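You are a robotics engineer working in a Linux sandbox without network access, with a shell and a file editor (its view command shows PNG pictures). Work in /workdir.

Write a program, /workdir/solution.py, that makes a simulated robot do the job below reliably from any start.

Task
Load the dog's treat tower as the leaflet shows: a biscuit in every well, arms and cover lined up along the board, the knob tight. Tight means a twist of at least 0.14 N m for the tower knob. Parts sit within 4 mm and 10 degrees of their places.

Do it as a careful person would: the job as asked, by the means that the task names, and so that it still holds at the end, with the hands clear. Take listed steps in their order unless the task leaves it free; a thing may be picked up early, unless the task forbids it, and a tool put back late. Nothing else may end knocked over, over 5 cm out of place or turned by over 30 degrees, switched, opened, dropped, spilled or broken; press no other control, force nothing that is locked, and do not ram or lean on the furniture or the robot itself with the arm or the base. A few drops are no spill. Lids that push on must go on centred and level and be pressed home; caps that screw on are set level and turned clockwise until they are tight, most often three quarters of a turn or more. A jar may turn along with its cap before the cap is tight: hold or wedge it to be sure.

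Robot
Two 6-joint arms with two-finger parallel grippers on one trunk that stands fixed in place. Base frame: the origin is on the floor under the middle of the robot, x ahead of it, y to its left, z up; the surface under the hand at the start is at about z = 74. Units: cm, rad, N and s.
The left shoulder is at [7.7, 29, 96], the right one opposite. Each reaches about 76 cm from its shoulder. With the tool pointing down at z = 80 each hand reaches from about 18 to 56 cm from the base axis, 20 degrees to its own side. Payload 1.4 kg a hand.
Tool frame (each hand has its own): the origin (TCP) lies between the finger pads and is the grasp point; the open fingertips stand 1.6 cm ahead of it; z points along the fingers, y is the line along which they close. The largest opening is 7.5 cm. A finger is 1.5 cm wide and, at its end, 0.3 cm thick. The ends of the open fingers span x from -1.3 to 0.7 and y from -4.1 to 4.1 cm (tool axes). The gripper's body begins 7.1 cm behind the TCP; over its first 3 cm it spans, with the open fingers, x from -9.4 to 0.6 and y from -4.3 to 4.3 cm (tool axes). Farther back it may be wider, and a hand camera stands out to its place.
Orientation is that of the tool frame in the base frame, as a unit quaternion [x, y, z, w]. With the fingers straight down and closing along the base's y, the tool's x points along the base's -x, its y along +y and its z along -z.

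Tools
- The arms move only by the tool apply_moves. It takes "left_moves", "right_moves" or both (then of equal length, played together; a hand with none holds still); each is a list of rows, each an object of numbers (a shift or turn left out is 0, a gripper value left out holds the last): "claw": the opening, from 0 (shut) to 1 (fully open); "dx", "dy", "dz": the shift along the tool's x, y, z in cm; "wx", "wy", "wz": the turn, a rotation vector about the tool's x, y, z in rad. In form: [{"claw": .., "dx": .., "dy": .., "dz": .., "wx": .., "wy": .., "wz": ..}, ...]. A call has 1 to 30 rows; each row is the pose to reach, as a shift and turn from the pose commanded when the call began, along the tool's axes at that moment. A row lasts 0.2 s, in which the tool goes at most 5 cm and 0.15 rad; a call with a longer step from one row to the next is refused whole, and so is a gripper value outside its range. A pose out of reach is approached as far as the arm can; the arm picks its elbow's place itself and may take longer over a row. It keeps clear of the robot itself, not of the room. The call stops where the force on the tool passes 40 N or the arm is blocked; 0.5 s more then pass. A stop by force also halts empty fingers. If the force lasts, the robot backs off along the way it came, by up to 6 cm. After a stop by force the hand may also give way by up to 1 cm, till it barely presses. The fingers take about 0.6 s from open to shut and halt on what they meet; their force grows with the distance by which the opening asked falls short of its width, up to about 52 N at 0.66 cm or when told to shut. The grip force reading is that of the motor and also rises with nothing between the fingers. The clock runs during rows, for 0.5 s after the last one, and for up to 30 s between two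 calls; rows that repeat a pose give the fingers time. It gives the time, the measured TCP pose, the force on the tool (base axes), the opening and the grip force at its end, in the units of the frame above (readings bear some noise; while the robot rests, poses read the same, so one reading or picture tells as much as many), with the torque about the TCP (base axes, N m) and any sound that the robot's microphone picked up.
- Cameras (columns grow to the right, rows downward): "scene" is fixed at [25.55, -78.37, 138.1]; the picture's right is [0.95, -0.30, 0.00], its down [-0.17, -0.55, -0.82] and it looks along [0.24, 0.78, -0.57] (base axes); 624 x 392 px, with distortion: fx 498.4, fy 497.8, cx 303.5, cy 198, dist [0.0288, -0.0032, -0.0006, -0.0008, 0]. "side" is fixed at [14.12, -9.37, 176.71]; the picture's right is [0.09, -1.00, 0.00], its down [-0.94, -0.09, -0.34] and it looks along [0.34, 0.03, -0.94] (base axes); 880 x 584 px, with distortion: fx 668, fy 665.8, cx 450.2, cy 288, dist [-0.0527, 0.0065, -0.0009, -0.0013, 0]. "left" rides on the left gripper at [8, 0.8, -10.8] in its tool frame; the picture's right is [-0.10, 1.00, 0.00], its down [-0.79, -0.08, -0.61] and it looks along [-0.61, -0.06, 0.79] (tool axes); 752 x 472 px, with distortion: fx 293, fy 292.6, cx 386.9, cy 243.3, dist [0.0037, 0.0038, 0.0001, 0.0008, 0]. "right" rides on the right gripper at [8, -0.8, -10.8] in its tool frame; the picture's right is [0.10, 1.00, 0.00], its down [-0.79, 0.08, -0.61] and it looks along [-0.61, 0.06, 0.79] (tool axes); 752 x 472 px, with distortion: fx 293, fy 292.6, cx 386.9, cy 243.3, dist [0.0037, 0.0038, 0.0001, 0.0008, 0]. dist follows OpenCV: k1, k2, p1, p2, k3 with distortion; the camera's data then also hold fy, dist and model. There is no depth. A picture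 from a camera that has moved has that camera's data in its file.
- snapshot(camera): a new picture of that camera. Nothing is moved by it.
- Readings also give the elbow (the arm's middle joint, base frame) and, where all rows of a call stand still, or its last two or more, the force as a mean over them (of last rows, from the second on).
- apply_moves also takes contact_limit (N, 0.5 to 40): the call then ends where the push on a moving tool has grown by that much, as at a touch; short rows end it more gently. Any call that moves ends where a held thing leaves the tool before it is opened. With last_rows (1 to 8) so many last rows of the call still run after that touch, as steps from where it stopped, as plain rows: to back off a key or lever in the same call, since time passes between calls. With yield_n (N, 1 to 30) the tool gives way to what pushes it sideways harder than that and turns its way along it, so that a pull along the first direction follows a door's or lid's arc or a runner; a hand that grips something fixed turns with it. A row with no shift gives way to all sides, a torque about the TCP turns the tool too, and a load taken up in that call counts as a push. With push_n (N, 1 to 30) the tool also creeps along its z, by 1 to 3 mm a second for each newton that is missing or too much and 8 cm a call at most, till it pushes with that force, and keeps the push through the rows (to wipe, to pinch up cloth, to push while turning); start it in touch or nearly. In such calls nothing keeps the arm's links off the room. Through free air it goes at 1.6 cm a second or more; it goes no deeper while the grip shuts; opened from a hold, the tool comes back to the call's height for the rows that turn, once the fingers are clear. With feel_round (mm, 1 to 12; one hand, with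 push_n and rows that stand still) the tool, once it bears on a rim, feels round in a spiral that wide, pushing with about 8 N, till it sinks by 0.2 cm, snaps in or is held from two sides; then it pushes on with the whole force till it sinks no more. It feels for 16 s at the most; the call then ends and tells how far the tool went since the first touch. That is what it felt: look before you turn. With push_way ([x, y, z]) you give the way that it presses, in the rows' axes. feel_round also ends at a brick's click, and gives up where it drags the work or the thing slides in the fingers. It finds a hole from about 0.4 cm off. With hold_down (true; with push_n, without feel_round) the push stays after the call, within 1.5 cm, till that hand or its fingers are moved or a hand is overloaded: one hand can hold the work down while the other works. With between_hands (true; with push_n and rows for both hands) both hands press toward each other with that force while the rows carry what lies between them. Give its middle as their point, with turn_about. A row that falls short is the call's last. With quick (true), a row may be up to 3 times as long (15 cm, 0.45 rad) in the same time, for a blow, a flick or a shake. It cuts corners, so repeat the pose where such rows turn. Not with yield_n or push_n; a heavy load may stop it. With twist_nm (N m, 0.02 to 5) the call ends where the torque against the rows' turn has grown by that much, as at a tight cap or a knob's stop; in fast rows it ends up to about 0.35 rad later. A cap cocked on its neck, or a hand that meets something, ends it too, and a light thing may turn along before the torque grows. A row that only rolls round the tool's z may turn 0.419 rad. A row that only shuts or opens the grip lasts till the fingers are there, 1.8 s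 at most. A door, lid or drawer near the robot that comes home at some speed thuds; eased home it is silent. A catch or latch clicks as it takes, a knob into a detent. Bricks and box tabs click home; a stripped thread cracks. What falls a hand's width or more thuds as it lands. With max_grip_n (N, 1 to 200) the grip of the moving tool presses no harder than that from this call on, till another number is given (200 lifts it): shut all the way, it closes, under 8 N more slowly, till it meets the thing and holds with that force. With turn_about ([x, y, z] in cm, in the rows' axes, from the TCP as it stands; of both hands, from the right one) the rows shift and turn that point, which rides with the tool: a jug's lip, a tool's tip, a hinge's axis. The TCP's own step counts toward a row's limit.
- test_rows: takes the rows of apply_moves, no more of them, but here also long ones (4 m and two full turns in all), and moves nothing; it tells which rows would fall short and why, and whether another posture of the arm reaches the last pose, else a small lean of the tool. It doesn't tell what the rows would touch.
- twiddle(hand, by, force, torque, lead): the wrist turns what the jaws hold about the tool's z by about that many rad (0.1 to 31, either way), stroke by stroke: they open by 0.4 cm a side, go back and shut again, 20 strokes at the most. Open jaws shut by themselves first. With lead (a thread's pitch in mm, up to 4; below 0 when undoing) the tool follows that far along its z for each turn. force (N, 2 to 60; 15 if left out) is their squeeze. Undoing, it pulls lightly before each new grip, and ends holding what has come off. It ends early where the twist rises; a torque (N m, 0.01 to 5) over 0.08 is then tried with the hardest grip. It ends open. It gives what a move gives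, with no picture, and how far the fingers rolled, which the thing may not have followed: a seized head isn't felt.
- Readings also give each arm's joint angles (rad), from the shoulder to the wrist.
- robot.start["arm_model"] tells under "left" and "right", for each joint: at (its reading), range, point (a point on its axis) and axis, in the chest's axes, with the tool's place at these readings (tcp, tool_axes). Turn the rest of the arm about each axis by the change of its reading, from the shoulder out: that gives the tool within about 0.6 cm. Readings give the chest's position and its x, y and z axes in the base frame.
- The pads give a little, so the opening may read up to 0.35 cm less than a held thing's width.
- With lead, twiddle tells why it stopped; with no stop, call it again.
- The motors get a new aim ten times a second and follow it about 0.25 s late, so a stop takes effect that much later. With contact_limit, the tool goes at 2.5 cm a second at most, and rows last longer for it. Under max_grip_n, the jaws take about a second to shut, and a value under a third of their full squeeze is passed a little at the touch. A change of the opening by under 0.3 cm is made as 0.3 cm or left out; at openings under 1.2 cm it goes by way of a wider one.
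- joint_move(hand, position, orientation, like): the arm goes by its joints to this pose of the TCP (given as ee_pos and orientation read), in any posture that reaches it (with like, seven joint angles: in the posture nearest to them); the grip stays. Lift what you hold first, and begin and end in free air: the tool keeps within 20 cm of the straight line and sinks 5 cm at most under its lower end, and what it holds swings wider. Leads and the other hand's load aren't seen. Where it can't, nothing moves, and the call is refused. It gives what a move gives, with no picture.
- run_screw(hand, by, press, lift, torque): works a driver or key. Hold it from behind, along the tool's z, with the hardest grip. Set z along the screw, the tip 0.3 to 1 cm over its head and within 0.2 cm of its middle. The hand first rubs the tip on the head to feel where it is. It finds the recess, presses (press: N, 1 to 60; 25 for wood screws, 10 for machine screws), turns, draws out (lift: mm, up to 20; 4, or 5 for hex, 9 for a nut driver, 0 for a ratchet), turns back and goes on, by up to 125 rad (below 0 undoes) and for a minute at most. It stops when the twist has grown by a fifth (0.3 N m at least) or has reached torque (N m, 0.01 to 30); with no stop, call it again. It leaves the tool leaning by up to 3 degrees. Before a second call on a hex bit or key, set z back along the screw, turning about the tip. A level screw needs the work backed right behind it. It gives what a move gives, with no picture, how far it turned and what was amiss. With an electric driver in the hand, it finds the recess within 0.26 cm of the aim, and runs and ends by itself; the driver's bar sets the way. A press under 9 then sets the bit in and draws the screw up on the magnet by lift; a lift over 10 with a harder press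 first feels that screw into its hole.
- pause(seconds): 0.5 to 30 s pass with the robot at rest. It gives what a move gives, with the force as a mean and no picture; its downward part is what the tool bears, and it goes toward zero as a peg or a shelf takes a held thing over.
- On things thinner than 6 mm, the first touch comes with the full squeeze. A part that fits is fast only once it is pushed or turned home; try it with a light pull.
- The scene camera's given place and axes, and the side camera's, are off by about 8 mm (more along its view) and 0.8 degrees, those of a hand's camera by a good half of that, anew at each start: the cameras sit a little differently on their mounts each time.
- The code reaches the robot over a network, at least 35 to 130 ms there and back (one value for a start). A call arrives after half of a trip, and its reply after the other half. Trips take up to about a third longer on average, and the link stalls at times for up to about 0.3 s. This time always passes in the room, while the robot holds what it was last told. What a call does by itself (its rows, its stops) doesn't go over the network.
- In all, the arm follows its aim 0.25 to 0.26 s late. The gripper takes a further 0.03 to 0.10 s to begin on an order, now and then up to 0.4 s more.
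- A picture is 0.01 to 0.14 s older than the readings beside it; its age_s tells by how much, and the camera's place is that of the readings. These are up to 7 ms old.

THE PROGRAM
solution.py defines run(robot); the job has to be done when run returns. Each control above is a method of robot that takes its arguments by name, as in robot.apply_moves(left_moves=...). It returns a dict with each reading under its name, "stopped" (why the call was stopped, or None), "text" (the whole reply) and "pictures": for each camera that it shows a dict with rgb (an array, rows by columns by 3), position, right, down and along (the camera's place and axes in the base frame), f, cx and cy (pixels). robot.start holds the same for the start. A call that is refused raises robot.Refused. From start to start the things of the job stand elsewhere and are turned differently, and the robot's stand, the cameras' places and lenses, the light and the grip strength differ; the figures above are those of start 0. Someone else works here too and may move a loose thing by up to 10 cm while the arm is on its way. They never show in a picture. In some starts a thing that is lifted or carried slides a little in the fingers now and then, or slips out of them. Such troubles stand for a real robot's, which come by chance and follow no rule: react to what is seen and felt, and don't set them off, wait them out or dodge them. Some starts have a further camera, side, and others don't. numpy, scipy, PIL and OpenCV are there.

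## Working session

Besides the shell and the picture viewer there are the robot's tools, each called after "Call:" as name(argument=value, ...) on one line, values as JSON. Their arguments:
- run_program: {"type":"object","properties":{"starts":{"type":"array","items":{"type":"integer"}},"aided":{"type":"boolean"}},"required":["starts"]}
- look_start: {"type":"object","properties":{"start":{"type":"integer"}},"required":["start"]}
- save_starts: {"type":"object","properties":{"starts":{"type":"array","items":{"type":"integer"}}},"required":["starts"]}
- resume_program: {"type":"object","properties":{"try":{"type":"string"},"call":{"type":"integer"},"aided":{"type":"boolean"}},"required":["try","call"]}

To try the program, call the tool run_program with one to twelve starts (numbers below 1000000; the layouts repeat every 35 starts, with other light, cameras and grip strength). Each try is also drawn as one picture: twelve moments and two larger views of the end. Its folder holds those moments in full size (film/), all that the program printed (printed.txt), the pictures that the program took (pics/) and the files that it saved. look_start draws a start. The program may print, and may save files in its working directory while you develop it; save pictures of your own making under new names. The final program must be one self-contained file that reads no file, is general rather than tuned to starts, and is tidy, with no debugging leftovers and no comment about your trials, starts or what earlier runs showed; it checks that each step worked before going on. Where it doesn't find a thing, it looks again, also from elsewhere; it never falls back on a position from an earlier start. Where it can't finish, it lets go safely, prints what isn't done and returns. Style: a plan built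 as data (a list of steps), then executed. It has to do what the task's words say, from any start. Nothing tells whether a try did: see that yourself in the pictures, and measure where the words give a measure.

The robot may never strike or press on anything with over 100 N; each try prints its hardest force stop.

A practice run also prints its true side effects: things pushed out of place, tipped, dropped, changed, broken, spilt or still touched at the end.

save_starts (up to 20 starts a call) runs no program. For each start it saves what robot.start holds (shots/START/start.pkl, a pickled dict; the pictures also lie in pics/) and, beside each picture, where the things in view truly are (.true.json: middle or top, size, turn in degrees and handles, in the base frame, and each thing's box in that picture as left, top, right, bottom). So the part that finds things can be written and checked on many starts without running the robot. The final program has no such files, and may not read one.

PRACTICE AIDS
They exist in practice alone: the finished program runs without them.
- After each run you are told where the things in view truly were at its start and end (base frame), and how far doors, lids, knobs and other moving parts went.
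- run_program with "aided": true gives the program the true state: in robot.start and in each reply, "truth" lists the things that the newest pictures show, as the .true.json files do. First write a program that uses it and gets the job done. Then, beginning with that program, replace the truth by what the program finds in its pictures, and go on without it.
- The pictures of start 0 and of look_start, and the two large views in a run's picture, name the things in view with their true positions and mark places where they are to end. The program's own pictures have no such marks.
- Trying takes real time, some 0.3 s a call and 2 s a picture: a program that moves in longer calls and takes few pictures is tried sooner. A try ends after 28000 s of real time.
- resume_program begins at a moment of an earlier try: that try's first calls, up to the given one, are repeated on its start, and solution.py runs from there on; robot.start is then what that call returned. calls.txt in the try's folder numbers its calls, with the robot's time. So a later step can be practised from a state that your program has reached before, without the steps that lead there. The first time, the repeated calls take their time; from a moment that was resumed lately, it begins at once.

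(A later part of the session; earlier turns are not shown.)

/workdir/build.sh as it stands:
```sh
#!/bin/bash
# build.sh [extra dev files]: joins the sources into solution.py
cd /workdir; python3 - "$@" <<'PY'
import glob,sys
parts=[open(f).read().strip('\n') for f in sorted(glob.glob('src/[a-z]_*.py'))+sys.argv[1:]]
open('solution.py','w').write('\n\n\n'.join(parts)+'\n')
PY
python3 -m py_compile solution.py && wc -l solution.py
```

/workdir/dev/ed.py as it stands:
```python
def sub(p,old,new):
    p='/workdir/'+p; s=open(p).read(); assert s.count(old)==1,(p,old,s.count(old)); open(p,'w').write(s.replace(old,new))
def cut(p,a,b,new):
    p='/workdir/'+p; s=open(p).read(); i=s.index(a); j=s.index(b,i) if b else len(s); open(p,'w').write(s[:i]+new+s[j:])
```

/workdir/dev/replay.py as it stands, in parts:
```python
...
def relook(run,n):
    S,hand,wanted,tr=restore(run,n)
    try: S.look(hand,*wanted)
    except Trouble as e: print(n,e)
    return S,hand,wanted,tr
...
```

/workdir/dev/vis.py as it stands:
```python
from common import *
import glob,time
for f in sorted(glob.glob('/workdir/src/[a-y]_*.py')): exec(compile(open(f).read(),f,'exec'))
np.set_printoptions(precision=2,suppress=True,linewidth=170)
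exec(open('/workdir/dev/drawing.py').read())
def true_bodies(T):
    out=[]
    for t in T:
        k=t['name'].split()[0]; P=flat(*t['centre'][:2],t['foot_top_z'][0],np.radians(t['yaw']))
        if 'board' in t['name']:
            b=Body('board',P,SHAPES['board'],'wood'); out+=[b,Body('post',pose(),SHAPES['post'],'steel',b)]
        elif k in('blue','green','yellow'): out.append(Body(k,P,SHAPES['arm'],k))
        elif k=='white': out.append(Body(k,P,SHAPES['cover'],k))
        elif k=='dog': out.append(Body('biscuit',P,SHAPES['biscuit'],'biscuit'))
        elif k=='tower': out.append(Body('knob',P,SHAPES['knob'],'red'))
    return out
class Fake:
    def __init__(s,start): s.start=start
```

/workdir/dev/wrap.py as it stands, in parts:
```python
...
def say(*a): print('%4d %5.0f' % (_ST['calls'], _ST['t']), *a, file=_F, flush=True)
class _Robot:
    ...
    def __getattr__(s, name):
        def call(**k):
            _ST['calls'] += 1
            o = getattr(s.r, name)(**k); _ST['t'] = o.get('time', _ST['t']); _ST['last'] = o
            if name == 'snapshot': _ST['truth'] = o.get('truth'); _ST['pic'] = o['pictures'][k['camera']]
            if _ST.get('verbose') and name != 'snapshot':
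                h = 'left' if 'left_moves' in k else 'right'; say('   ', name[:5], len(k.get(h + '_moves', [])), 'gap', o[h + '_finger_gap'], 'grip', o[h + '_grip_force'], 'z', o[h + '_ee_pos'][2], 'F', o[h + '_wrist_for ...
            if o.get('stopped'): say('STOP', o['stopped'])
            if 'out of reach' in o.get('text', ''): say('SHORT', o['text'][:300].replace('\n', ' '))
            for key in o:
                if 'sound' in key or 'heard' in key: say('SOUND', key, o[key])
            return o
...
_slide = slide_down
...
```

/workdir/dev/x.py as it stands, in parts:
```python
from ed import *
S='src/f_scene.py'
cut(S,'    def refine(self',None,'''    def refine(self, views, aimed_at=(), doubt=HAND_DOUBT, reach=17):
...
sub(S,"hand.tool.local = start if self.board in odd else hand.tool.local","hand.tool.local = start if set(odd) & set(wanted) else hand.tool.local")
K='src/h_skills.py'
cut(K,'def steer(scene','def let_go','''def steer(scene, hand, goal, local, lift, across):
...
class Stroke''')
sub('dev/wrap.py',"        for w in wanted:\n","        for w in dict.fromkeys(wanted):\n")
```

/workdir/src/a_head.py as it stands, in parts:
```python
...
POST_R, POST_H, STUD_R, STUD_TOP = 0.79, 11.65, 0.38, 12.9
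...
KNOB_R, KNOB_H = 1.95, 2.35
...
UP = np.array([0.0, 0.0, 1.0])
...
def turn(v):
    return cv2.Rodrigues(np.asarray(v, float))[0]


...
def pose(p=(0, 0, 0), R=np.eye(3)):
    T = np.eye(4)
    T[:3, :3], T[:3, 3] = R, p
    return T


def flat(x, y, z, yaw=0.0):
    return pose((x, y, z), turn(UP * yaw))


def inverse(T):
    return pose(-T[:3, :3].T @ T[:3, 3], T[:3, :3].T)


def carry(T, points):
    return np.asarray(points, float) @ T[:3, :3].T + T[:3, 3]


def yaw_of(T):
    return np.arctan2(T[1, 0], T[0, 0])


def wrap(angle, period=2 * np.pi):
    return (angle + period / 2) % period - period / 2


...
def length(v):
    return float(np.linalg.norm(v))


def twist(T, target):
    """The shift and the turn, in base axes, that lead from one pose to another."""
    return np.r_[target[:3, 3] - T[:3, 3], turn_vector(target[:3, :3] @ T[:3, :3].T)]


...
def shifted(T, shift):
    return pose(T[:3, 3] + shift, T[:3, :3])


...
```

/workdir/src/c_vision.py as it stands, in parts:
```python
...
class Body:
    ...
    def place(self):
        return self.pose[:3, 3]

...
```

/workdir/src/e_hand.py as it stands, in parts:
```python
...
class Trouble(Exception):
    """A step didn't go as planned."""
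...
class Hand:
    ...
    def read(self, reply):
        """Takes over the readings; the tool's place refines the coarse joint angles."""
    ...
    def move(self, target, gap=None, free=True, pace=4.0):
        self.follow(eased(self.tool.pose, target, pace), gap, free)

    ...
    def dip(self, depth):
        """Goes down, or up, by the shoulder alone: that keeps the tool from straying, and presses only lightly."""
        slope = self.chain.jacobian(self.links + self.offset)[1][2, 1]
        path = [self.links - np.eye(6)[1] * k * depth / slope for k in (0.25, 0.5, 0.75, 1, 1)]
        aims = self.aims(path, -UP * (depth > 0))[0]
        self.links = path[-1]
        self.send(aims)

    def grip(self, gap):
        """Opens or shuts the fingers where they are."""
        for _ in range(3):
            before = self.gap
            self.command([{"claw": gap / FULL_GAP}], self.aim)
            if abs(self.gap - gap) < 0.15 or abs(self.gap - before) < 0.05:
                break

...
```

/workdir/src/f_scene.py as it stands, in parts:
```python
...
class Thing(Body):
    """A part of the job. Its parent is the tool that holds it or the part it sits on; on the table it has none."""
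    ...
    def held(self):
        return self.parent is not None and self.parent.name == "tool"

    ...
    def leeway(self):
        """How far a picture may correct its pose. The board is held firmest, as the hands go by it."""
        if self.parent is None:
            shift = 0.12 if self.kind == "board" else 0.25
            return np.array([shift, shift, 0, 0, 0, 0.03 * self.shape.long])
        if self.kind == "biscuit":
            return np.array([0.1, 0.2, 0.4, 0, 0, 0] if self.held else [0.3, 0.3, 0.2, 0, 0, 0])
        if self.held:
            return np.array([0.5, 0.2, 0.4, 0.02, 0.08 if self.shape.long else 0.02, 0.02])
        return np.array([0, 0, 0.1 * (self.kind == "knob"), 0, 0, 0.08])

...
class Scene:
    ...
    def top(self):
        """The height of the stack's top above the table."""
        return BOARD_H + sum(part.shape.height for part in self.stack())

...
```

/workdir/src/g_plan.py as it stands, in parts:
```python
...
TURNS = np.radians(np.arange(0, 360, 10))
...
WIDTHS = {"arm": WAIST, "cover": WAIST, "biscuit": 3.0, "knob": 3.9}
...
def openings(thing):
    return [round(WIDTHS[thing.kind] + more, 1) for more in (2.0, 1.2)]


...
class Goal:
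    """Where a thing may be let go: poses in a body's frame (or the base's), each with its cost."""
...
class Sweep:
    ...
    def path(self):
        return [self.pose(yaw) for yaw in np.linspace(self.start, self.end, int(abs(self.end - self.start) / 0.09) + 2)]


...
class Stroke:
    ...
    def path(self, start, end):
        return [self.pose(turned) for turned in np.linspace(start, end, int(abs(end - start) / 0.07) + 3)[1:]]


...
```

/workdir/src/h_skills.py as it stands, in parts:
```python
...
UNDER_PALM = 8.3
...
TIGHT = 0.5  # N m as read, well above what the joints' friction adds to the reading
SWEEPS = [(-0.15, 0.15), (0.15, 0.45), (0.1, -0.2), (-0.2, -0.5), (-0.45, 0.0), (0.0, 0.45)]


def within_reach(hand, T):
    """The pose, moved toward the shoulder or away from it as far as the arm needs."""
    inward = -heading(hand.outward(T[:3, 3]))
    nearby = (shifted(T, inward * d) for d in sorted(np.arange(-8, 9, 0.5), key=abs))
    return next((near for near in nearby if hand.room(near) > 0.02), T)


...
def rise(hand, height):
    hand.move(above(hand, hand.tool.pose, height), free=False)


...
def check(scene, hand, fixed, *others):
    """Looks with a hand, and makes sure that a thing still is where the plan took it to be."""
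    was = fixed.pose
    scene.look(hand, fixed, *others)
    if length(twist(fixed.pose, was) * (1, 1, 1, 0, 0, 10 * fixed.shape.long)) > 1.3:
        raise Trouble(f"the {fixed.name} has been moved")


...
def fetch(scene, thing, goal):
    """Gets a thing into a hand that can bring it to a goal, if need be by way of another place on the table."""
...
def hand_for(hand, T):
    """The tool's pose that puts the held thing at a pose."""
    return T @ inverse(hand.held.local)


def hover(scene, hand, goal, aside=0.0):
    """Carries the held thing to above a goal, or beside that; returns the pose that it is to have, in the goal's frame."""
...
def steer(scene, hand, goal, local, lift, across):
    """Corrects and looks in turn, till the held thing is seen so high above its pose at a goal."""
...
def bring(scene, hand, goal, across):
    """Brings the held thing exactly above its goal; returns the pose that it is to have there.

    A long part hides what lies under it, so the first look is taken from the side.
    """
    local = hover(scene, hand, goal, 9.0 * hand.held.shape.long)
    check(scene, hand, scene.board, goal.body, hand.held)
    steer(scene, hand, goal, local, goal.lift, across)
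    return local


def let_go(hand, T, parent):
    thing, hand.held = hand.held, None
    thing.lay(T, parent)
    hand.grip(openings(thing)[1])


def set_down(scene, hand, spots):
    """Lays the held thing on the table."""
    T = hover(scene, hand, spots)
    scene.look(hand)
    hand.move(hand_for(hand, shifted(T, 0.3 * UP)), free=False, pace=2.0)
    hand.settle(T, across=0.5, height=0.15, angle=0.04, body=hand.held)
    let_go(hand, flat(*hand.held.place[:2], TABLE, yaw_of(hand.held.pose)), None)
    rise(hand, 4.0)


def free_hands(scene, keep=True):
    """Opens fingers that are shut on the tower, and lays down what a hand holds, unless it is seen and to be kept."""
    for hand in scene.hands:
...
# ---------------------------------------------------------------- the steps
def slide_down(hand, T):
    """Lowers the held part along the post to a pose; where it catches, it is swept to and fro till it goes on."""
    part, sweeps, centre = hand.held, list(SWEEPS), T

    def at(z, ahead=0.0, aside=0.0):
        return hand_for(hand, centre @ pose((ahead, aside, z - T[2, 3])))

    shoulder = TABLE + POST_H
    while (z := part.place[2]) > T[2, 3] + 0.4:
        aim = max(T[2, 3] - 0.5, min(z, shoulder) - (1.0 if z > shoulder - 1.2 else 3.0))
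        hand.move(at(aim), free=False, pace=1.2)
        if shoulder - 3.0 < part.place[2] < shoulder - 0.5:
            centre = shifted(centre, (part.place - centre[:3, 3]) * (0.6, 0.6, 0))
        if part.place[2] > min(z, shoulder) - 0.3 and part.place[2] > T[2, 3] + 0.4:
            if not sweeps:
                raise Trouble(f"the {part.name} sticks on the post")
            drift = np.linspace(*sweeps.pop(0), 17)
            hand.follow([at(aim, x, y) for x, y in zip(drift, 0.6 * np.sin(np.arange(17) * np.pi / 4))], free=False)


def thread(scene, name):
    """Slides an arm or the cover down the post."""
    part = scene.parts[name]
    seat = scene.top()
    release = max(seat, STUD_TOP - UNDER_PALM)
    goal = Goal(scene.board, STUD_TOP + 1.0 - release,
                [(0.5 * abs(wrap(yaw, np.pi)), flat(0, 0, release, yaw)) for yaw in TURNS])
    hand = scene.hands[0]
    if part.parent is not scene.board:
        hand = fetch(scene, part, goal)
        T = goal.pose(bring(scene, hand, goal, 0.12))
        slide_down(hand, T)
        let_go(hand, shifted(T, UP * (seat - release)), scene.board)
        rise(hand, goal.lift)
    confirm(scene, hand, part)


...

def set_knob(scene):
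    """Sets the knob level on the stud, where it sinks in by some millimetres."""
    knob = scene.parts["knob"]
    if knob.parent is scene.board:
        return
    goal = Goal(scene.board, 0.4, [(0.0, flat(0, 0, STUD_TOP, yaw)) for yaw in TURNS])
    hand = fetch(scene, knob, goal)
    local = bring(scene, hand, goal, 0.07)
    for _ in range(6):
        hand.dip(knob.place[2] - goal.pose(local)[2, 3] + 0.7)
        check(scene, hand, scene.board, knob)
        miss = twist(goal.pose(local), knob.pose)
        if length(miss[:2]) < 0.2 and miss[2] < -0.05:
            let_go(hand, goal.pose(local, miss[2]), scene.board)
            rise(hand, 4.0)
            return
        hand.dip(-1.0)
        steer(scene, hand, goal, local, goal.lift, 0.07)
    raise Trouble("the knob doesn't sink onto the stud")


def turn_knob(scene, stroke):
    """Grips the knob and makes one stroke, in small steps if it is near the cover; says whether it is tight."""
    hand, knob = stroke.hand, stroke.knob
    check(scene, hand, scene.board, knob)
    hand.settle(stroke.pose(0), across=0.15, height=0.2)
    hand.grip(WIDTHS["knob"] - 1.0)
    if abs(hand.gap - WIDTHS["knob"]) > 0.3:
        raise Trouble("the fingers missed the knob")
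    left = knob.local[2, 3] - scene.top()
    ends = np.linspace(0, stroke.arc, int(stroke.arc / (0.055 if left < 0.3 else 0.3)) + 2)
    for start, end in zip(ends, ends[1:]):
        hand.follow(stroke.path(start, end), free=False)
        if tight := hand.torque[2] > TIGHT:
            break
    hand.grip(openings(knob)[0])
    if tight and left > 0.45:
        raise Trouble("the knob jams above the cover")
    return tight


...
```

```bash
cd /workdir/dev && cat > t46.py <<'E'
# knob in hand: estimate with a freer pitch
from replay import *
import re
def tr_of(S,w,tr):
    x=[t for t in tr if t['name'].startswith('tower')][0]; b=[t for t in tr if t['name'].startswith('treat tower board')][0]
    B=flat(*b['centre'][:2],74,np.radians(b['yaw'])); B=B@flat(0,0,0,np.pi*(abs(wrap(yaw_of(B)-yaw_of(S.board.pose)))>1.5))
    return carry(inverse(B),x['centre']),x['tilt']
old=Thing.leeway
for run,ns in (('042_start0',(88,92,93)),('042_start4',(91,92)),('042_start8',(90,91,92,93,94,95)),('042_start15',(100,101)),('042_start19',(90,91)),('042_start5',(92,94,95,96,97))):
    for n in ns:
        out=[]
        for p in (0.02,0.1):
            def lee(s,p=p):
                d=old(s)
                if s.kind=='knob' and s.held: d[4]=p
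                return d
            Thing.leeway=lee
            S,hand,wanted,tr=relook(run,n); k=S.parts['knob']; e=inverse(S.board.pose)@k.pose; c,t=tr_of(S,k,tr)
            ec=carry(e,(0,0,KNOB_H/2)); R=turn(UP*yaw_of(e))
            out.append('err%s z %.2f pitch %5.1f roll %4.1f'%(R.T@(ec-c),ec[2],np.degrees(-e[2,0]),np.degrees(e[2,1])))
        print(run[4:],n,'true z %.1f tilt %d |'%(c[2],t),' | '.join(out))
E
python3 t46.py; python3 replay.py 042_start5 94 95 97 042_start8:91
```

```text
start0 88 true z 14.5 tilt 0 | err[ 0.06 -0.02  0.07] z 14.57 pitch  -0.4 roll -0.1 | err[-0.01 -0.02  0.12] z 14.62 pitch  -1.4 roll -0.1
start0 92 true z 14.5 tilt 0 | err[-0.07 -0.05  0.11] z 14.61 pitch  -1.3 roll -0.3 | err[-0.07 -0.05  0.11] z 14.61 pitch  -1.5 roll -0.3
start0 93 true z 13.8 tilt 0 | err[-0.07 -0.03  0.16] z 13.96 pitch  -1.0 roll  0.0 | err[-0.06 -0.03  0.16] z 13.96 pitch  -1.2 roll  0.1
start4 91 true z 14.4 tilt 0 | err[0.15 0.01 0.06] z 14.46 pitch   0.1 roll -0.3 | err[0.15 0.01 0.06] z 14.46 pitch  -0.0 roll -0.3
start4 92 true z 13.8 tilt 0 | err[0.11 0.04 0.09] z 13.89 pitch   0.1 roll -0.2 | err[0.1  0.05 0.09] z 13.89 pitch   0.3 roll -0.2
start8 90 true z 14.6 tilt 0 | err[-0.05  0.01  0.04] z 14.64 pitch   0.0 roll  0.1 | err[-0.02  0.02  0.02] z 14.62 pitch   0.7 roll  0.1
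start8 91 true z 14.0 tilt 4 | err[-0.12 -0.02  0.12] z 14.12 pitch   1.0 roll  0.8 | err[ 0.   -0.02  0.03] z 14.03 pitch   3.3 roll  0.7
start8 92 true z 14.0 tilt 4 | err[-0.11 -0.02  0.1 ] z 14.10 pitch   1.5 roll  0.8 | err[ 0.04 -0.02  0.01] z 14.01 pitch   3.7 roll  0.7
start8 93 true z 14.0 tilt 4 | err[-0.11 -0.09  0.09] z 14.09 pitch   2.0 roll  0.6 | err[-0.03 -0.08  0.04] z 14.04 pitch   3.3 roll  0.5
start8 94 true z 14.1 tilt 3 | err[-0.04 -0.03  0.08] z 14.18 pitch   1.9 roll  0.1 | err[-0.04 -0.03  0.07] z 14.17 pitch   2.0 roll  0.1
start8 95 true z 13.8 tilt 0 | err[0.22 0.04 0.02] z 13.82 pitch   2.0 roll -0.1 | err[0.1  0.01 0.08] z 13.88 pitch   0.7 roll -0.3
start15 100 true z 14.3 tilt 1 | err[-0.08 -0.01  0.11] z 14.41 pitch  -0.8 roll  0.5 | err[-0.11 -0.01  0.12] z 14.42 pitch  -1.1 roll  0.5
start15 101 true z 13.8 tilt 0 | err[-0.06  0.01  0.14] z 13.94 pitch  -0.4 roll -0.1 | err[-0.    0.01  0.11] z 13.91 pitch   0.1 roll -0.1
start19 90 true z 14.5 tilt 1 | err[ 0.11  0.05 -0.08] z 14.42 pitch  -0.4 roll -0.7 | err[ 0.11  0.05 -0.07] z 14.43 pitch  -0.4 roll -0.7
start19 91 true z 13.8 tilt 0 | err[ 0.02 -0.03  0.05] z 13.85 pitch  -0.2 roll -0.7 | err[ 0.01 -0.03  0.06] z 13.86 pitch  -0.4 roll -0.7
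start5 92 true z 14.0 tilt 1 | err[ 0.14 -0.13  0.03] z 14.03 pitch  -0.5 roll -0.8 | err[ 0.12 -0.13  0.05] z 14.05 pitch  -0.9 roll -0.9
start5 94 true z 14.4 tilt 1 | err[ 0.1  -0.06  0.03] z 14.43 pitch  -0.5 roll -0.2 | err[ 0.09 -0.07  0.03] z 14.43 pitch  -0.7 roll -0.2
start5 95 true z 14.0 tilt 4 | err[ 0.19 -0.06 -0.16] z 13.84 pitch  -0.7 roll -0.6 | err[ 0.08 -0.06 -0.07] z 13.93 pitch  -2.7 roll -0.6
start5 96 true z 14.5 tilt 4 | err[ 0.26 -0.04 -0.11] z 14.39 pitch  -1.1 roll -0.1 | err[ 0.2  -0.03 -0.07] z 14.43 pitch  -2.0 roll -0.2
start5 97 true z 14.1 tilt 4 | err[ 0.21 -0.   -0.15] z 13.95 pitch  -0.8 roll -0.4 | err[ 0.14  0.01 -0.11] z 13.99 pitch  -1.7 roll -0.5
94 board 0.88/33 board 0.88/33 knob 0.87/27
95 board 0.90/34 knob 0.80/27
97 board 0.86/36 knob 0.80/27
91 board 0.72/33 knob 0.85/32
```

View /workdir/dev/a.png

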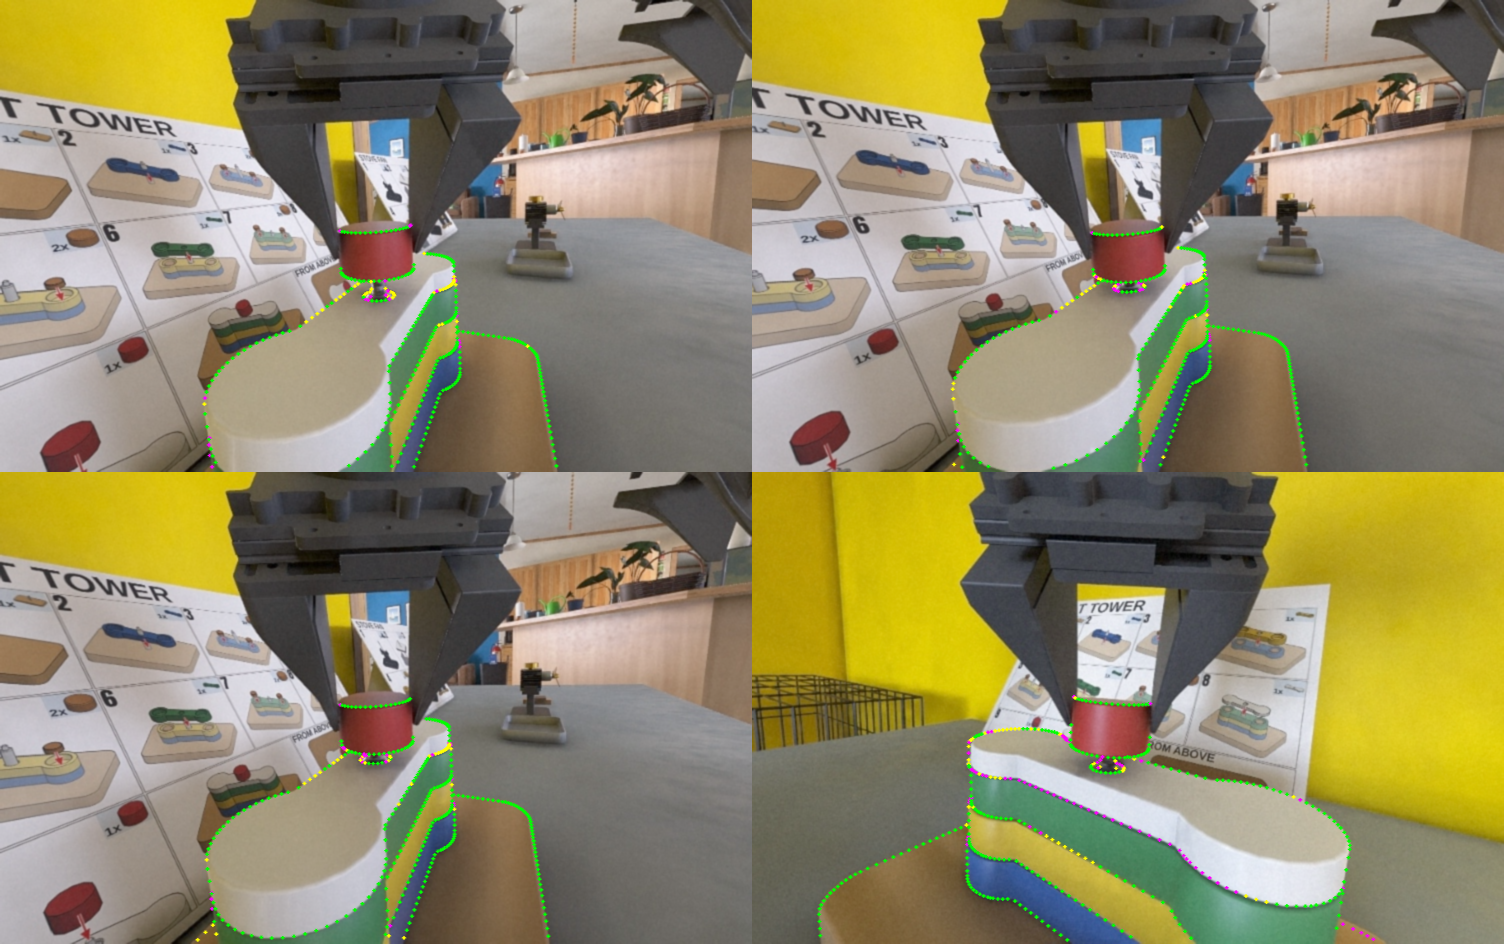

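```bash
cd /workdir/dev && python3 replay.py 042_start5 3 4 9 042_start0:75 042_start0:76 042_start15:102; cat t41.py t43.py drawing.py
```

```text
3 board 0.49/33 board 0.49/33 blue arm 0.51/128
4 board 0.55/42 board 0.55/42 blue arm 0.48/127
9 board 0.55/38 board 0.55/38 blue arm 0.46/127
75 board 0.42/48 board 0.42/48 cover 0.71/84
76 board 0.90/24 board 0.90/24 cover 0.62/83
102 board 0.50/132 knob 0.85/32
from replay import *
import vis
_f=vis.fit
def f(shown,doubts,*a,**k):
    r=_f(shown,doubts,*a,**k); b=list(shown.values())[0]
    print([n.name for n in doubts][:2],' '.join('%s %.2f/%d'%(x.name[:4],x.support,x.seen) for x in b if x.seen>3), twist(h.modelled(),h.tool.pose)*[1,1,1,57,57,57]); return r
vis.fit=f
S,h,w,tr=restore(sys.argv[1],int(sys.argv[2])); print([t.known for t in S.things])
S.look(h,*w)
# replay all looks; report troubles and large errors against the truth, relative to the board
from replay import *
import glob
KEY={'board': 'treat', 'blue arm': 'blue', 'yellow arm': 'yellow', 'green arm': 'green', 'cover': 'white', 'knob': 'tower', 'biscuit': 'dog'}
def err(S,w,tr):
    b=[x for x in tr if 'board' in x['name']]; c=[x for x in tr if x['name'].startswith(KEY[w.name])]
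    if not b or not c: return None
    b=b[0]; Bt=flat(*b['centre'][:2],74,np.radians(b['yaw']))
    if abs(wrap(yaw_of(Bt)-yaw_of(S.board.pose)))>1.5: Bt=Bt@flat(0,0,0,np.pi)
    e=carry(Bt@inverse(S.board.pose)@w.pose,(0,0,w.shape.height/2))
    return min((e-x['centre'] for x in c),key=length)
if __name__=='__main__':
  for run in sys.argv[1:]:
    E={}; laid=None; t0=time.time()
    for f in sorted(glob.glob(f'/workdir/runs/{run}/looks/*.pkl')):
        n=int(f[-7:-4]); S,hand,wanted,tr=restore(run,n)
        if not S.board.known: continue
        if hand.held is None: laid=None
        elif laid is None: laid=hand.held.local
        if hand.held: hand.held.laid=laid; hand.squeeze=2
        try: S.look(hand,*wanted)
        except Trouble as e: print(run,n,e); continue
        if hand.held in wanted and (e:=err(S,hand.held,tr)) is not None:
            E.setdefault(hand.held.kind,[]).append(e)
            if length(e[:2])>0.3: print('   ',run,n,hand.held.name,e,'%.2f'%hand.held.support)
    print(run,*['%s rms %s'%(k,np.sqrt((np.array(v)**2).mean(0))) for k,v in E.items()],'%.0fs'%(time.time()-t0))
def draw(view,sets,scale=2):
    im=cv2.resize((view.rgb.clip(0,1)**0.8*255).astype(np.uint8),None,fx=scale,fy=scale,interpolation=cv2.INTER_CUBIC)
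    for e in sets:
        if e.view is not view: continue
        w,m,wt=e.misses(2.0); u=view.project(w)[0]
        for p,q in zip(u,wt/e.weight):
            cv2.circle(im,tuple(((p+.5)*scale*8-4).astype(int)),10,(0,255,0) if q>0.4 else (255,255,0) if q>0.15 else (255,0,255),-1,cv2.LINE_AA,3)
    return im
```

View /workdir/dev/a.png

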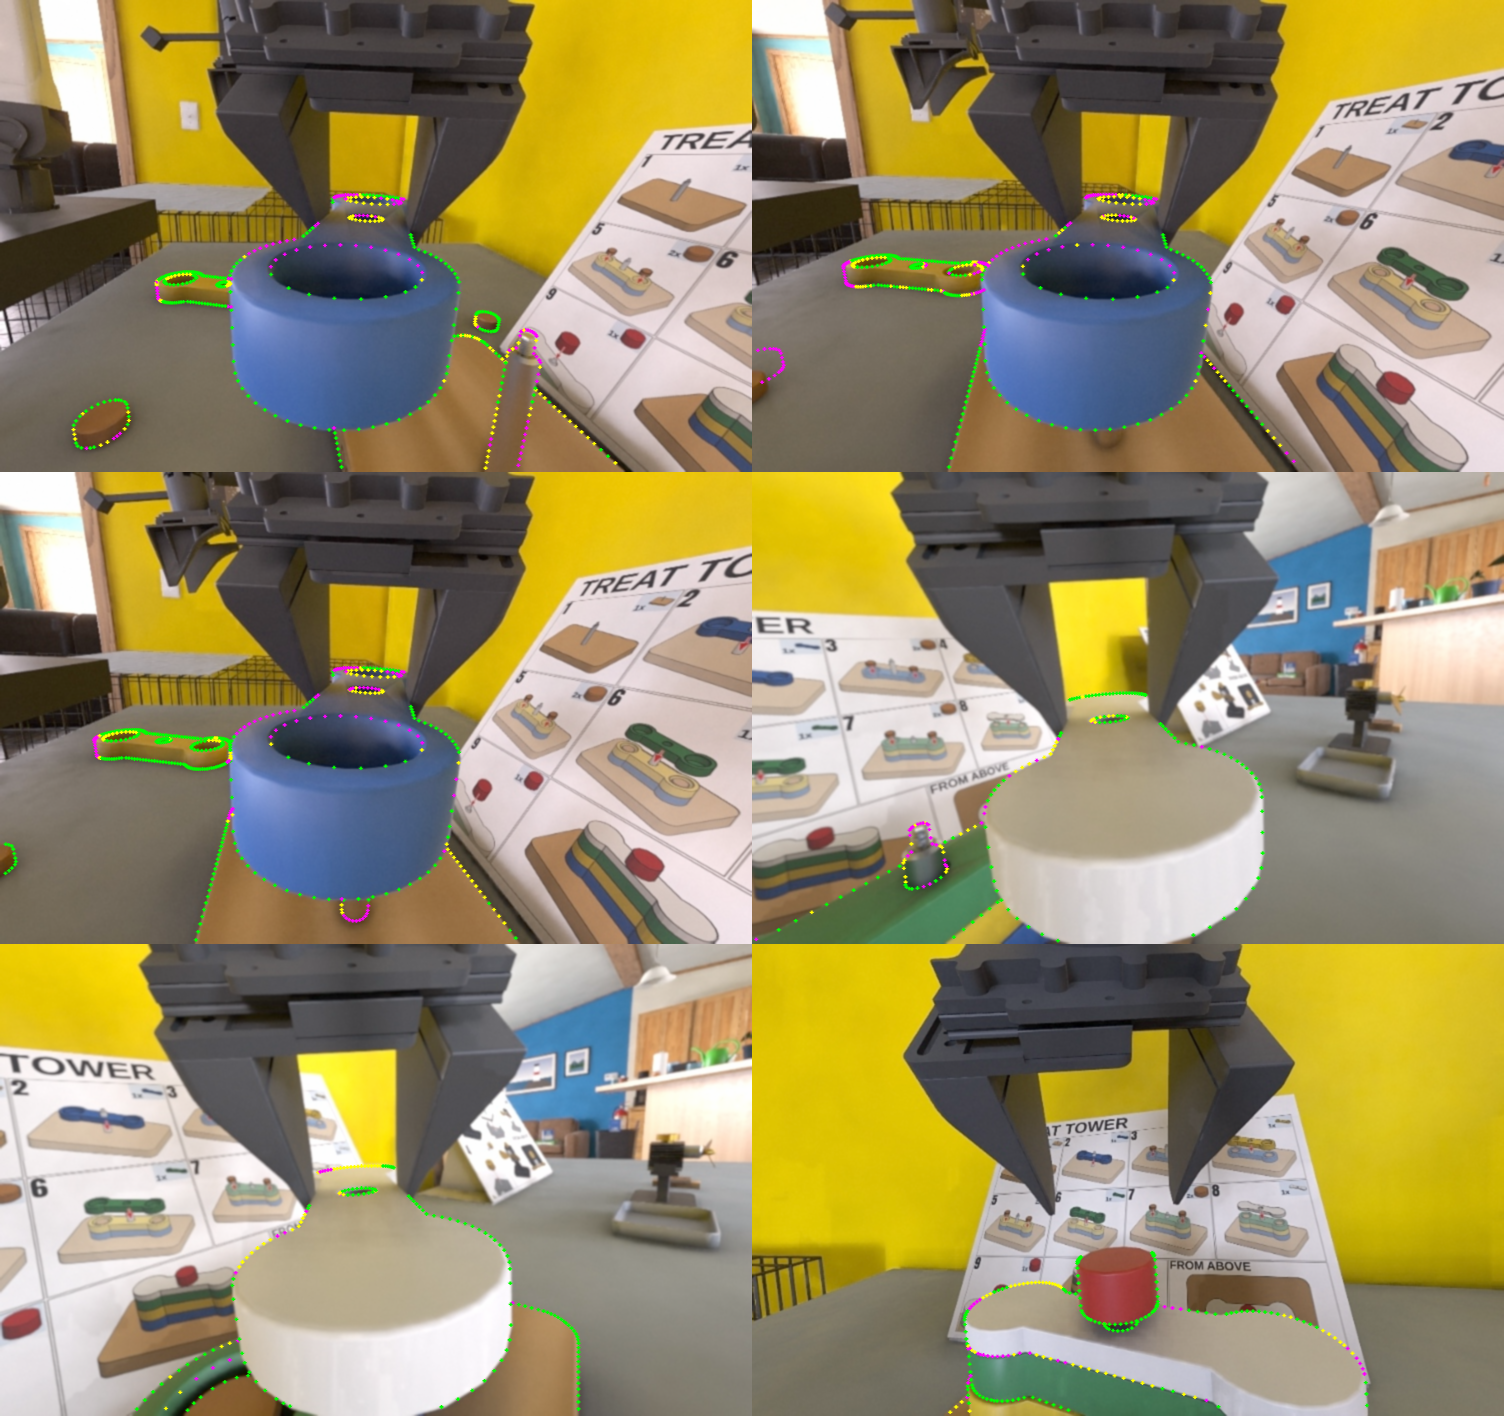

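```bash
cd /workdir && cp -r src src_old5 && cd dev && cat > /tmp/e.py <<'E'
from ed import *
H='src/h_skills.py'; F='src/f_scene.py'
sub(H,'''SWEEPS = [(-0.15, 0.15), (0.15, 0.45), (0.1, -0.2), (-0.2, -0.5), (-0.45, 0.0), (0.0, 0.45)]
''','''# Where to try for a hole, ahead and aside: a picture may misjudge its place a little, most of all in depth.
NUDGES = [(0.05, 0), (0.05, 0), (0.2, 0), (-0.1, 0), (0.05, 0.12), (0.05, -0.12), (0.33, 0), (-0.23, 0)]
''')
sub(H,'''    A long part hides what lies under it, so the first look is taken from the side.
    """
    local = hover(scene, hand, goal, 9.0 * hand.held.shape.long)
    check(scene, hand, scene.board, goal.body, hand.held)
    steer(scene, hand, goal, local, goal.lift, across)
    return local
''','''    A long part hides what lies under it, so the first look is taken from the side.
    """
    local = hover(scene, hand, goal, 9.0 * hand.held.shape.long)
    check(scene, hand, scene.board, goal.body, hand.held)
    if hand.held.shape.long:
        hand.move(within_reach(hand, hand_for(hand, goal.pose(local, goal.lift + 1.5))), pace=2.0)
        check(scene, hand, scene.board, hand.held)
    steer(scene, hand, goal, local, goal.lift, across)
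    return local


def pecks(scene, hand, goal, rim):
    """Dips the held thing, from just above, onto a rim that its hole has to take in; yields after each try."""
    for ahead, aside in NUDGES:
        steer(scene, hand, goal, rim @ pose((ahead, aside, 0)), 0.45, 0.07)
        hand.dip(hand.held.place[2] - goal.pose(rim)[2, 3] + 0.8)
        yield
        hand.dip(-1.0)


def sits(scene, hand, goal, local, depth):
    """Looks whether the held thing is centred, level, and at least so deep below a pose."""
    check(scene, hand, scene.board, hand.held)
    miss = twist(goal.pose(local), hand.held.pose)
    return length(miss[:2]) < (0.4 if hand.held.shape.long else 0.22) and length(miss[3:5]) < 0.04 and miss[2] < -depth
''')
cut(H,'def slide_down','def thread','''def slide_down(scene, hand, goal, local):
    """Gets the held part over the post's shoulder, and lowers it along the post to a pose."""
    part, rim = hand.held, shifted(local, UP * (POST_H - local[2, 3]))
    if not any(sits(scene, hand, goal, rim, 0.25) for _ in pecks(scene, hand, goal, rim)):
        raise Trouble(f"the {part.name} doesn't go onto the post")
    for _ in range(5):
        left = part.place[2] - goal.pose(local)[2, 3]
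        if left > 0.4:
            hand.move(hand_for(hand, goal.pose(local, max(left - 3.0, -0.5))), free=False, pace=1.2)
    if not sits(scene, hand, goal, local, -0.9):
        raise Trouble(f"the {part.name} sticks on the post")


''')
sub(H,'''        T = goal.pose(bring(scene, hand, goal, 0.12))
        slide_down(hand, T)
        let_go(hand, shifted(T, UP * (seat - release)), scene.board)
''','''        local = bring(scene, hand, goal, 0.14)
        slide_down(scene, hand, goal, local)
        let_go(hand, goal.pose(local, seat - release), scene.board)
''')
cut(H,'def set_knob','def turn_knob','''def set_knob(scene):
    """Sets the knob level on the stud, where it sinks in by some millimetres, and stays so with the fingers open."""
    knob = scene.parts["knob"]
    if knob.parent is scene.board:
        return
    goal = Goal(scene.board, 0.5, [(0.0, flat(0, 0, STUD_TOP, yaw)) for yaw in TURNS])
    hand = fetch(scene, knob, goal)
    local = hover(scene, hand, goal)
    check(scene, hand, scene.board, knob)
    steer(scene, hand, goal, local, 1.0, 0.25)
    for _ in pecks(scene, hand, goal, local):
        if sits(scene, hand, goal, local, 0.07):
            hand.grip(openings(knob)[1])
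            if sits(scene, hand, goal, local, 0.07):
                let_go(hand, goal.pose(local, -0.2), scene.board)
                rise(hand, 4.0)
                return
            hand.grip(WIDTHS["knob"] - 1.0)
    raise Trouble("the knob doesn't sink onto the stud")


''')
sub(F,'''            return np.array([0.5, 0.2, 0.4, 0.02, 0.08 if self.shape.long else 0.02, 0.02])''','''            return np.array([0.5, 0.2, 0.4, 0.02, 0.09, 0.02])''')
sub('dev/wrap.py','''def slide_down(hand, T):
    c = _ST['calls']; _slide(hand, T); say(' slid in', _ST['calls'] - c, 'calls', twist(hand.held.pose, T) * [1, 1, 1, 57, 57, 57], _ST['last'][hand.side + '_wrist_force'])
''','''def slide_down(scene, hand, goal, local):
    c = _ST['calls']; _slide(scene, hand, goal, local); say(' slid in', _ST['calls'] - c, 'calls', twist(hand.held.pose, goal.pose(local)) * [1, 1, 1, 57, 57, 57], _ST['last'][hand.side + '_wrist_force'])
_sits = sits
def sits(scene, hand, goal, local, depth):
    r = _sits(scene, hand, goal, local, depth); say('  SITS' if r else '  SITS NOT', hand.held.name, depth, (inverse(goal.pose(local)) @ hand.held.pose)[:3, 3], _ST['last'][hand.side + '_wrist_force']); return r
''')
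sub('dev/wrap.py','''say('SHORT', o['text'][:300].replace('\\n', ' '))''','''i = o['text'].index('out of reach'); say('SHORT', name, len(k.get('left_moves') or k.get('right_moves') or []), o['text'][max(0, i - 200):i + 200].replace('\\n', ' '))''')
E
python3 - <<'E'
import sys; sys.path.insert(0,'/workdir/dev'); exec(open('/tmp/e.py').read())
E
cat > i2.py <<'E'
def go(S, R):
    hand = next(h for h in S.hands if h.held); part = hand.held
    seat = S.top(); release = max(seat, STUD_TOP - UNDER_PALM)
    yaw = np.radians(10) * round(yaw_of(inverse(S.board.pose) @ part.pose) / np.radians(10))
    local = flat(0, 0, release, yaw); goal = Goal(S.board, STUD_TOP + 1.0 - release, [(0, local)])
    for k in range(4):
        try: slide_down(S, hand, goal, local)
        except Trouble: pass
        if k < 3: bring(S, hand, goal, 0.14)
E
python3 mkres2.py 042_start15 7 77 i2.py && cd .. && ./build.sh dev/wrap.py dev/r.py
```

```text
1947 solution.py
```

Call:
resume_program(try="042_start15", call=77, aided=true)

```text
start 15: the program crashed; ended at 173 s after 17 calls; force stops 0; side effects: dt tray0 is still touched; picture: runs/044_start15/film.png
truly, at the start (base frame, cm): treat tower board middle [59.5, 3.5, 80.4], turned 82.0 degrees; blue swivel arm middle [64.8, -18.5, 75.2], turned -1.0 degrees; dog biscuit middle [31.3, 25.1, 74.7], turned 35.0 degrees; dog biscuit middle [37.5, -14.5, 74.7], turned -7.0 degrees; yellow swivel arm middle [35.8, 34.2, 75.2], turned 7.0 degrees; dog biscuit middle [35.0, -0.2, 74.7], turned -168.0 degrees; dog biscuit middle [44.2, -13.7, 74.7], turned -116.0 degrees; green swivel arm middle [55.2, -32.6, 75.2], turned -161.0 degrees; dog biscuit middle [44.0, 5.9, 74.7], turned -18.0 degrees; dog biscuit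 middle [33.1, 14.2, 74.7], turned -49.0 degrees; white swivel cover middle [61.4, 40.1, 74.7], turned -51.0 degrees; tower knob middle [26.2, -6.6, 75.2], turned -92.0 degrees; scrap tray middle [48.0, -47.2, 75.1], turned -90.0 degrees
truly, at the end (base frame, cm): treat tower board middle [59.5, 3.5, 80.4], turned 82.0 degrees; blue swivel arm middle [59.5, 3.4, 86.2], turned 52.0 degrees; dog biscuit middle [31.3, 25.1, 74.7], turned 35.0 degrees; dog biscuit middle [37.5, -14.5, 74.7], turned -7.0 degrees; yellow swivel arm middle [35.8, 34.2, 75.2], turned 7.0 degrees; dog biscuit middle [35.0, -0.2, 74.7], turned -168.0 degrees; dog biscuit middle [44.2, -13.7, 74.7], turned -116.0 degrees; green swivel arm middle [55.2, -32.6, 75.2], turned -161.0 degrees; dog biscuit middle [44.0, 5.9, 74.7], turned -18.0 degrees; dog biscuit middle [33.1, 14.2, 74.7], turned -49.0 degrees; white swivel cover middle [61.4, 40.1, 74.7], turned -51.0 degrees; tower knob middle [26.2, -6.6, 75.2], turned -92.0 degrees; treat tower leaflet middle [82.2, 8.0, 87.3], turned -90.0 degrees
Traceback (most recent call last):
  File "solution.py", line 1947, in run
    go(S, R)
    ~~^^^^^^
  File "solution.py", line 1936, in go
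    try: slide_down(S, hand, goal, local)
         ~~~~~~~~~~^^^^^^^^^^^^^^^^^^^^^^
  File "solution.py", line 1899, in slide_down
    c = _ST['calls']; _slide(scene, hand, goal, local); say(' slid in', _ST['calls'] - c, 'calls', twist(hand.held.pose, goal.pose(local)) * [1, 1, 1, 57, 57, 57], _ST['last'][hand.side + '_wrist_force'])
                      ~~~~~~^^^^^^^^^^^^^^^^^^^^^^^^^^
  File "solution.py", line 1577, in slide_down
    if not any(sits(scene, hand, goal, rim, 0.25) for _ in pecks(scene, hand, goal, rim)):
           ~~~^^^^^^^^^^^^^^^^^^^^^^^^^^^^^^^^^^^^^^^^^^^^^^^^^^^^^^^^^^^^^^^^^^^^^^^^^^^
  File "solution.py", line 1577, in <genexpr>
    if not any(sits(scene, hand, goal, rim, 0.25) for _ in pecks(scene, hand, goal, rim)):
               ~~~~^^^^^^^^^^^^^^^^^^^^^^^^^^^^^^
  File "solution.py", line 1902, in sits
    r = _sits(scene, hand, goal, local, depth); say('  SITS' if r else '  SITS NOT', hand.held.name, depth, (inverse(goal.pose(local)) @ hand.held.pose)[:3, 3], _ST['last'][hand.side + '_wrist_force']); return r
                                                                                                                                                                 ~~~~~~~~~~~^^^^^^^^^^^^^^^^^^^^^^^^^^^^
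KeyError: 'right_wrist_force'
```

```bash
cd /workdir/dev && python3 - <<'E'
from ed import *
sub('dev/wrap.py',"_ST['t'] = o.get('time', _ST['t']); _ST['last'] = o","_ST['t'] = o.get('time', _ST['t']); _ST['last'] = _ST.get('last', {}) | o")
E
cd .. && wc -l src/*.py dev/wrap.py dev/r.py && ./build.sh dev/wrap.py dev/r.py
```

```text
   82 src/a_head.py
  154 src/b_shapes.py
  275 src/c_vision.py
   77 src/d_arm.py
  236 src/e_hand.py
  273 src/f_scene.py
  222 src/g_plan.py
  443 src/h_skills.py
   45 src/z_main.py
  114 dev/wrap.py
   18 dev/r.py
 1939 total
1947 solution.py
```

Call:
resume_program(try="042_start15", call=77, aided=true)

```text
start 15: the program ran to its end; ended at 289 s after 105 calls; force stops 0; side effects: dt tray0 is still touched; picture: runs/045_start15/film.png
truly, at the start (base frame, cm): treat tower board middle [59.5, 3.5, 80.4], turned 82.0 degrees; blue swivel arm middle [64.8, -18.5, 75.2], turned -1.0 degrees; dog biscuit middle [31.3, 25.1, 74.7], turned 35.0 degrees; dog biscuit middle [37.5, -14.5, 74.7], turned -7.0 degrees; yellow swivel arm middle [35.8, 34.2, 75.2], turned 7.0 degrees; dog biscuit middle [35.0, -0.2, 74.7], turned -168.0 degrees; dog biscuit middle [44.2, -13.7, 74.7], turned -116.0 degrees; green swivel arm middle [55.2, -32.6, 75.2], turned -161.0 degrees; dog biscuit middle [44.0, 5.9, 74.7], turned -18.0 degrees; dog biscuit middle [33.1, 14.2, 74.7], turned -49.0 degrees; white swivel cover middle [61.4, 40.1, 74.7], turned -51.0 degrees; tower knob middle [26.2, -6.6, 75.2], turned -92.0 degrees; scrap tray middle [48.0, -47.2, 75.1], turned -90.0 degrees
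truly, at the end (base frame, cm): treat tower board middle [59.5, 3.5, 80.4], turned 82.0 degrees; blue swivel arm middle [59.5, 3.4, 80.1], turned 52.0 degrees; dog biscuit middle [31.3, 25.1, 74.7], turned 35.0 degrees; dog biscuit middle [37.5, -14.5, 74.7], turned -7.0 degrees; yellow swivel arm middle [35.8, 34.2, 75.2], turned 7.0 degrees; dog biscuit middle [35.0, -0.2, 74.7], turned -168.0 degrees; dog biscuit middle [44.2, -13.7, 74.7], turned -116.0 degrees; green swivel arm middle [55.2, -32.6, 75.2], turned -161.0 degrees; dog biscuit middle [44.0, 5.9, 74.7], turned -18.0 degrees; dog biscuit middle [33.1, 14.2, 74.7], turned -49.0 degrees; white swivel cover middle [61.4, 40.1, 74.7], turned -51.0 degrees; tower knob middle [26.2, -6.6, 75.2], turned -92.0 degrees; treat tower leaflet middle [82.2, 8.0, 87.3], turned -90.0 degrees
```

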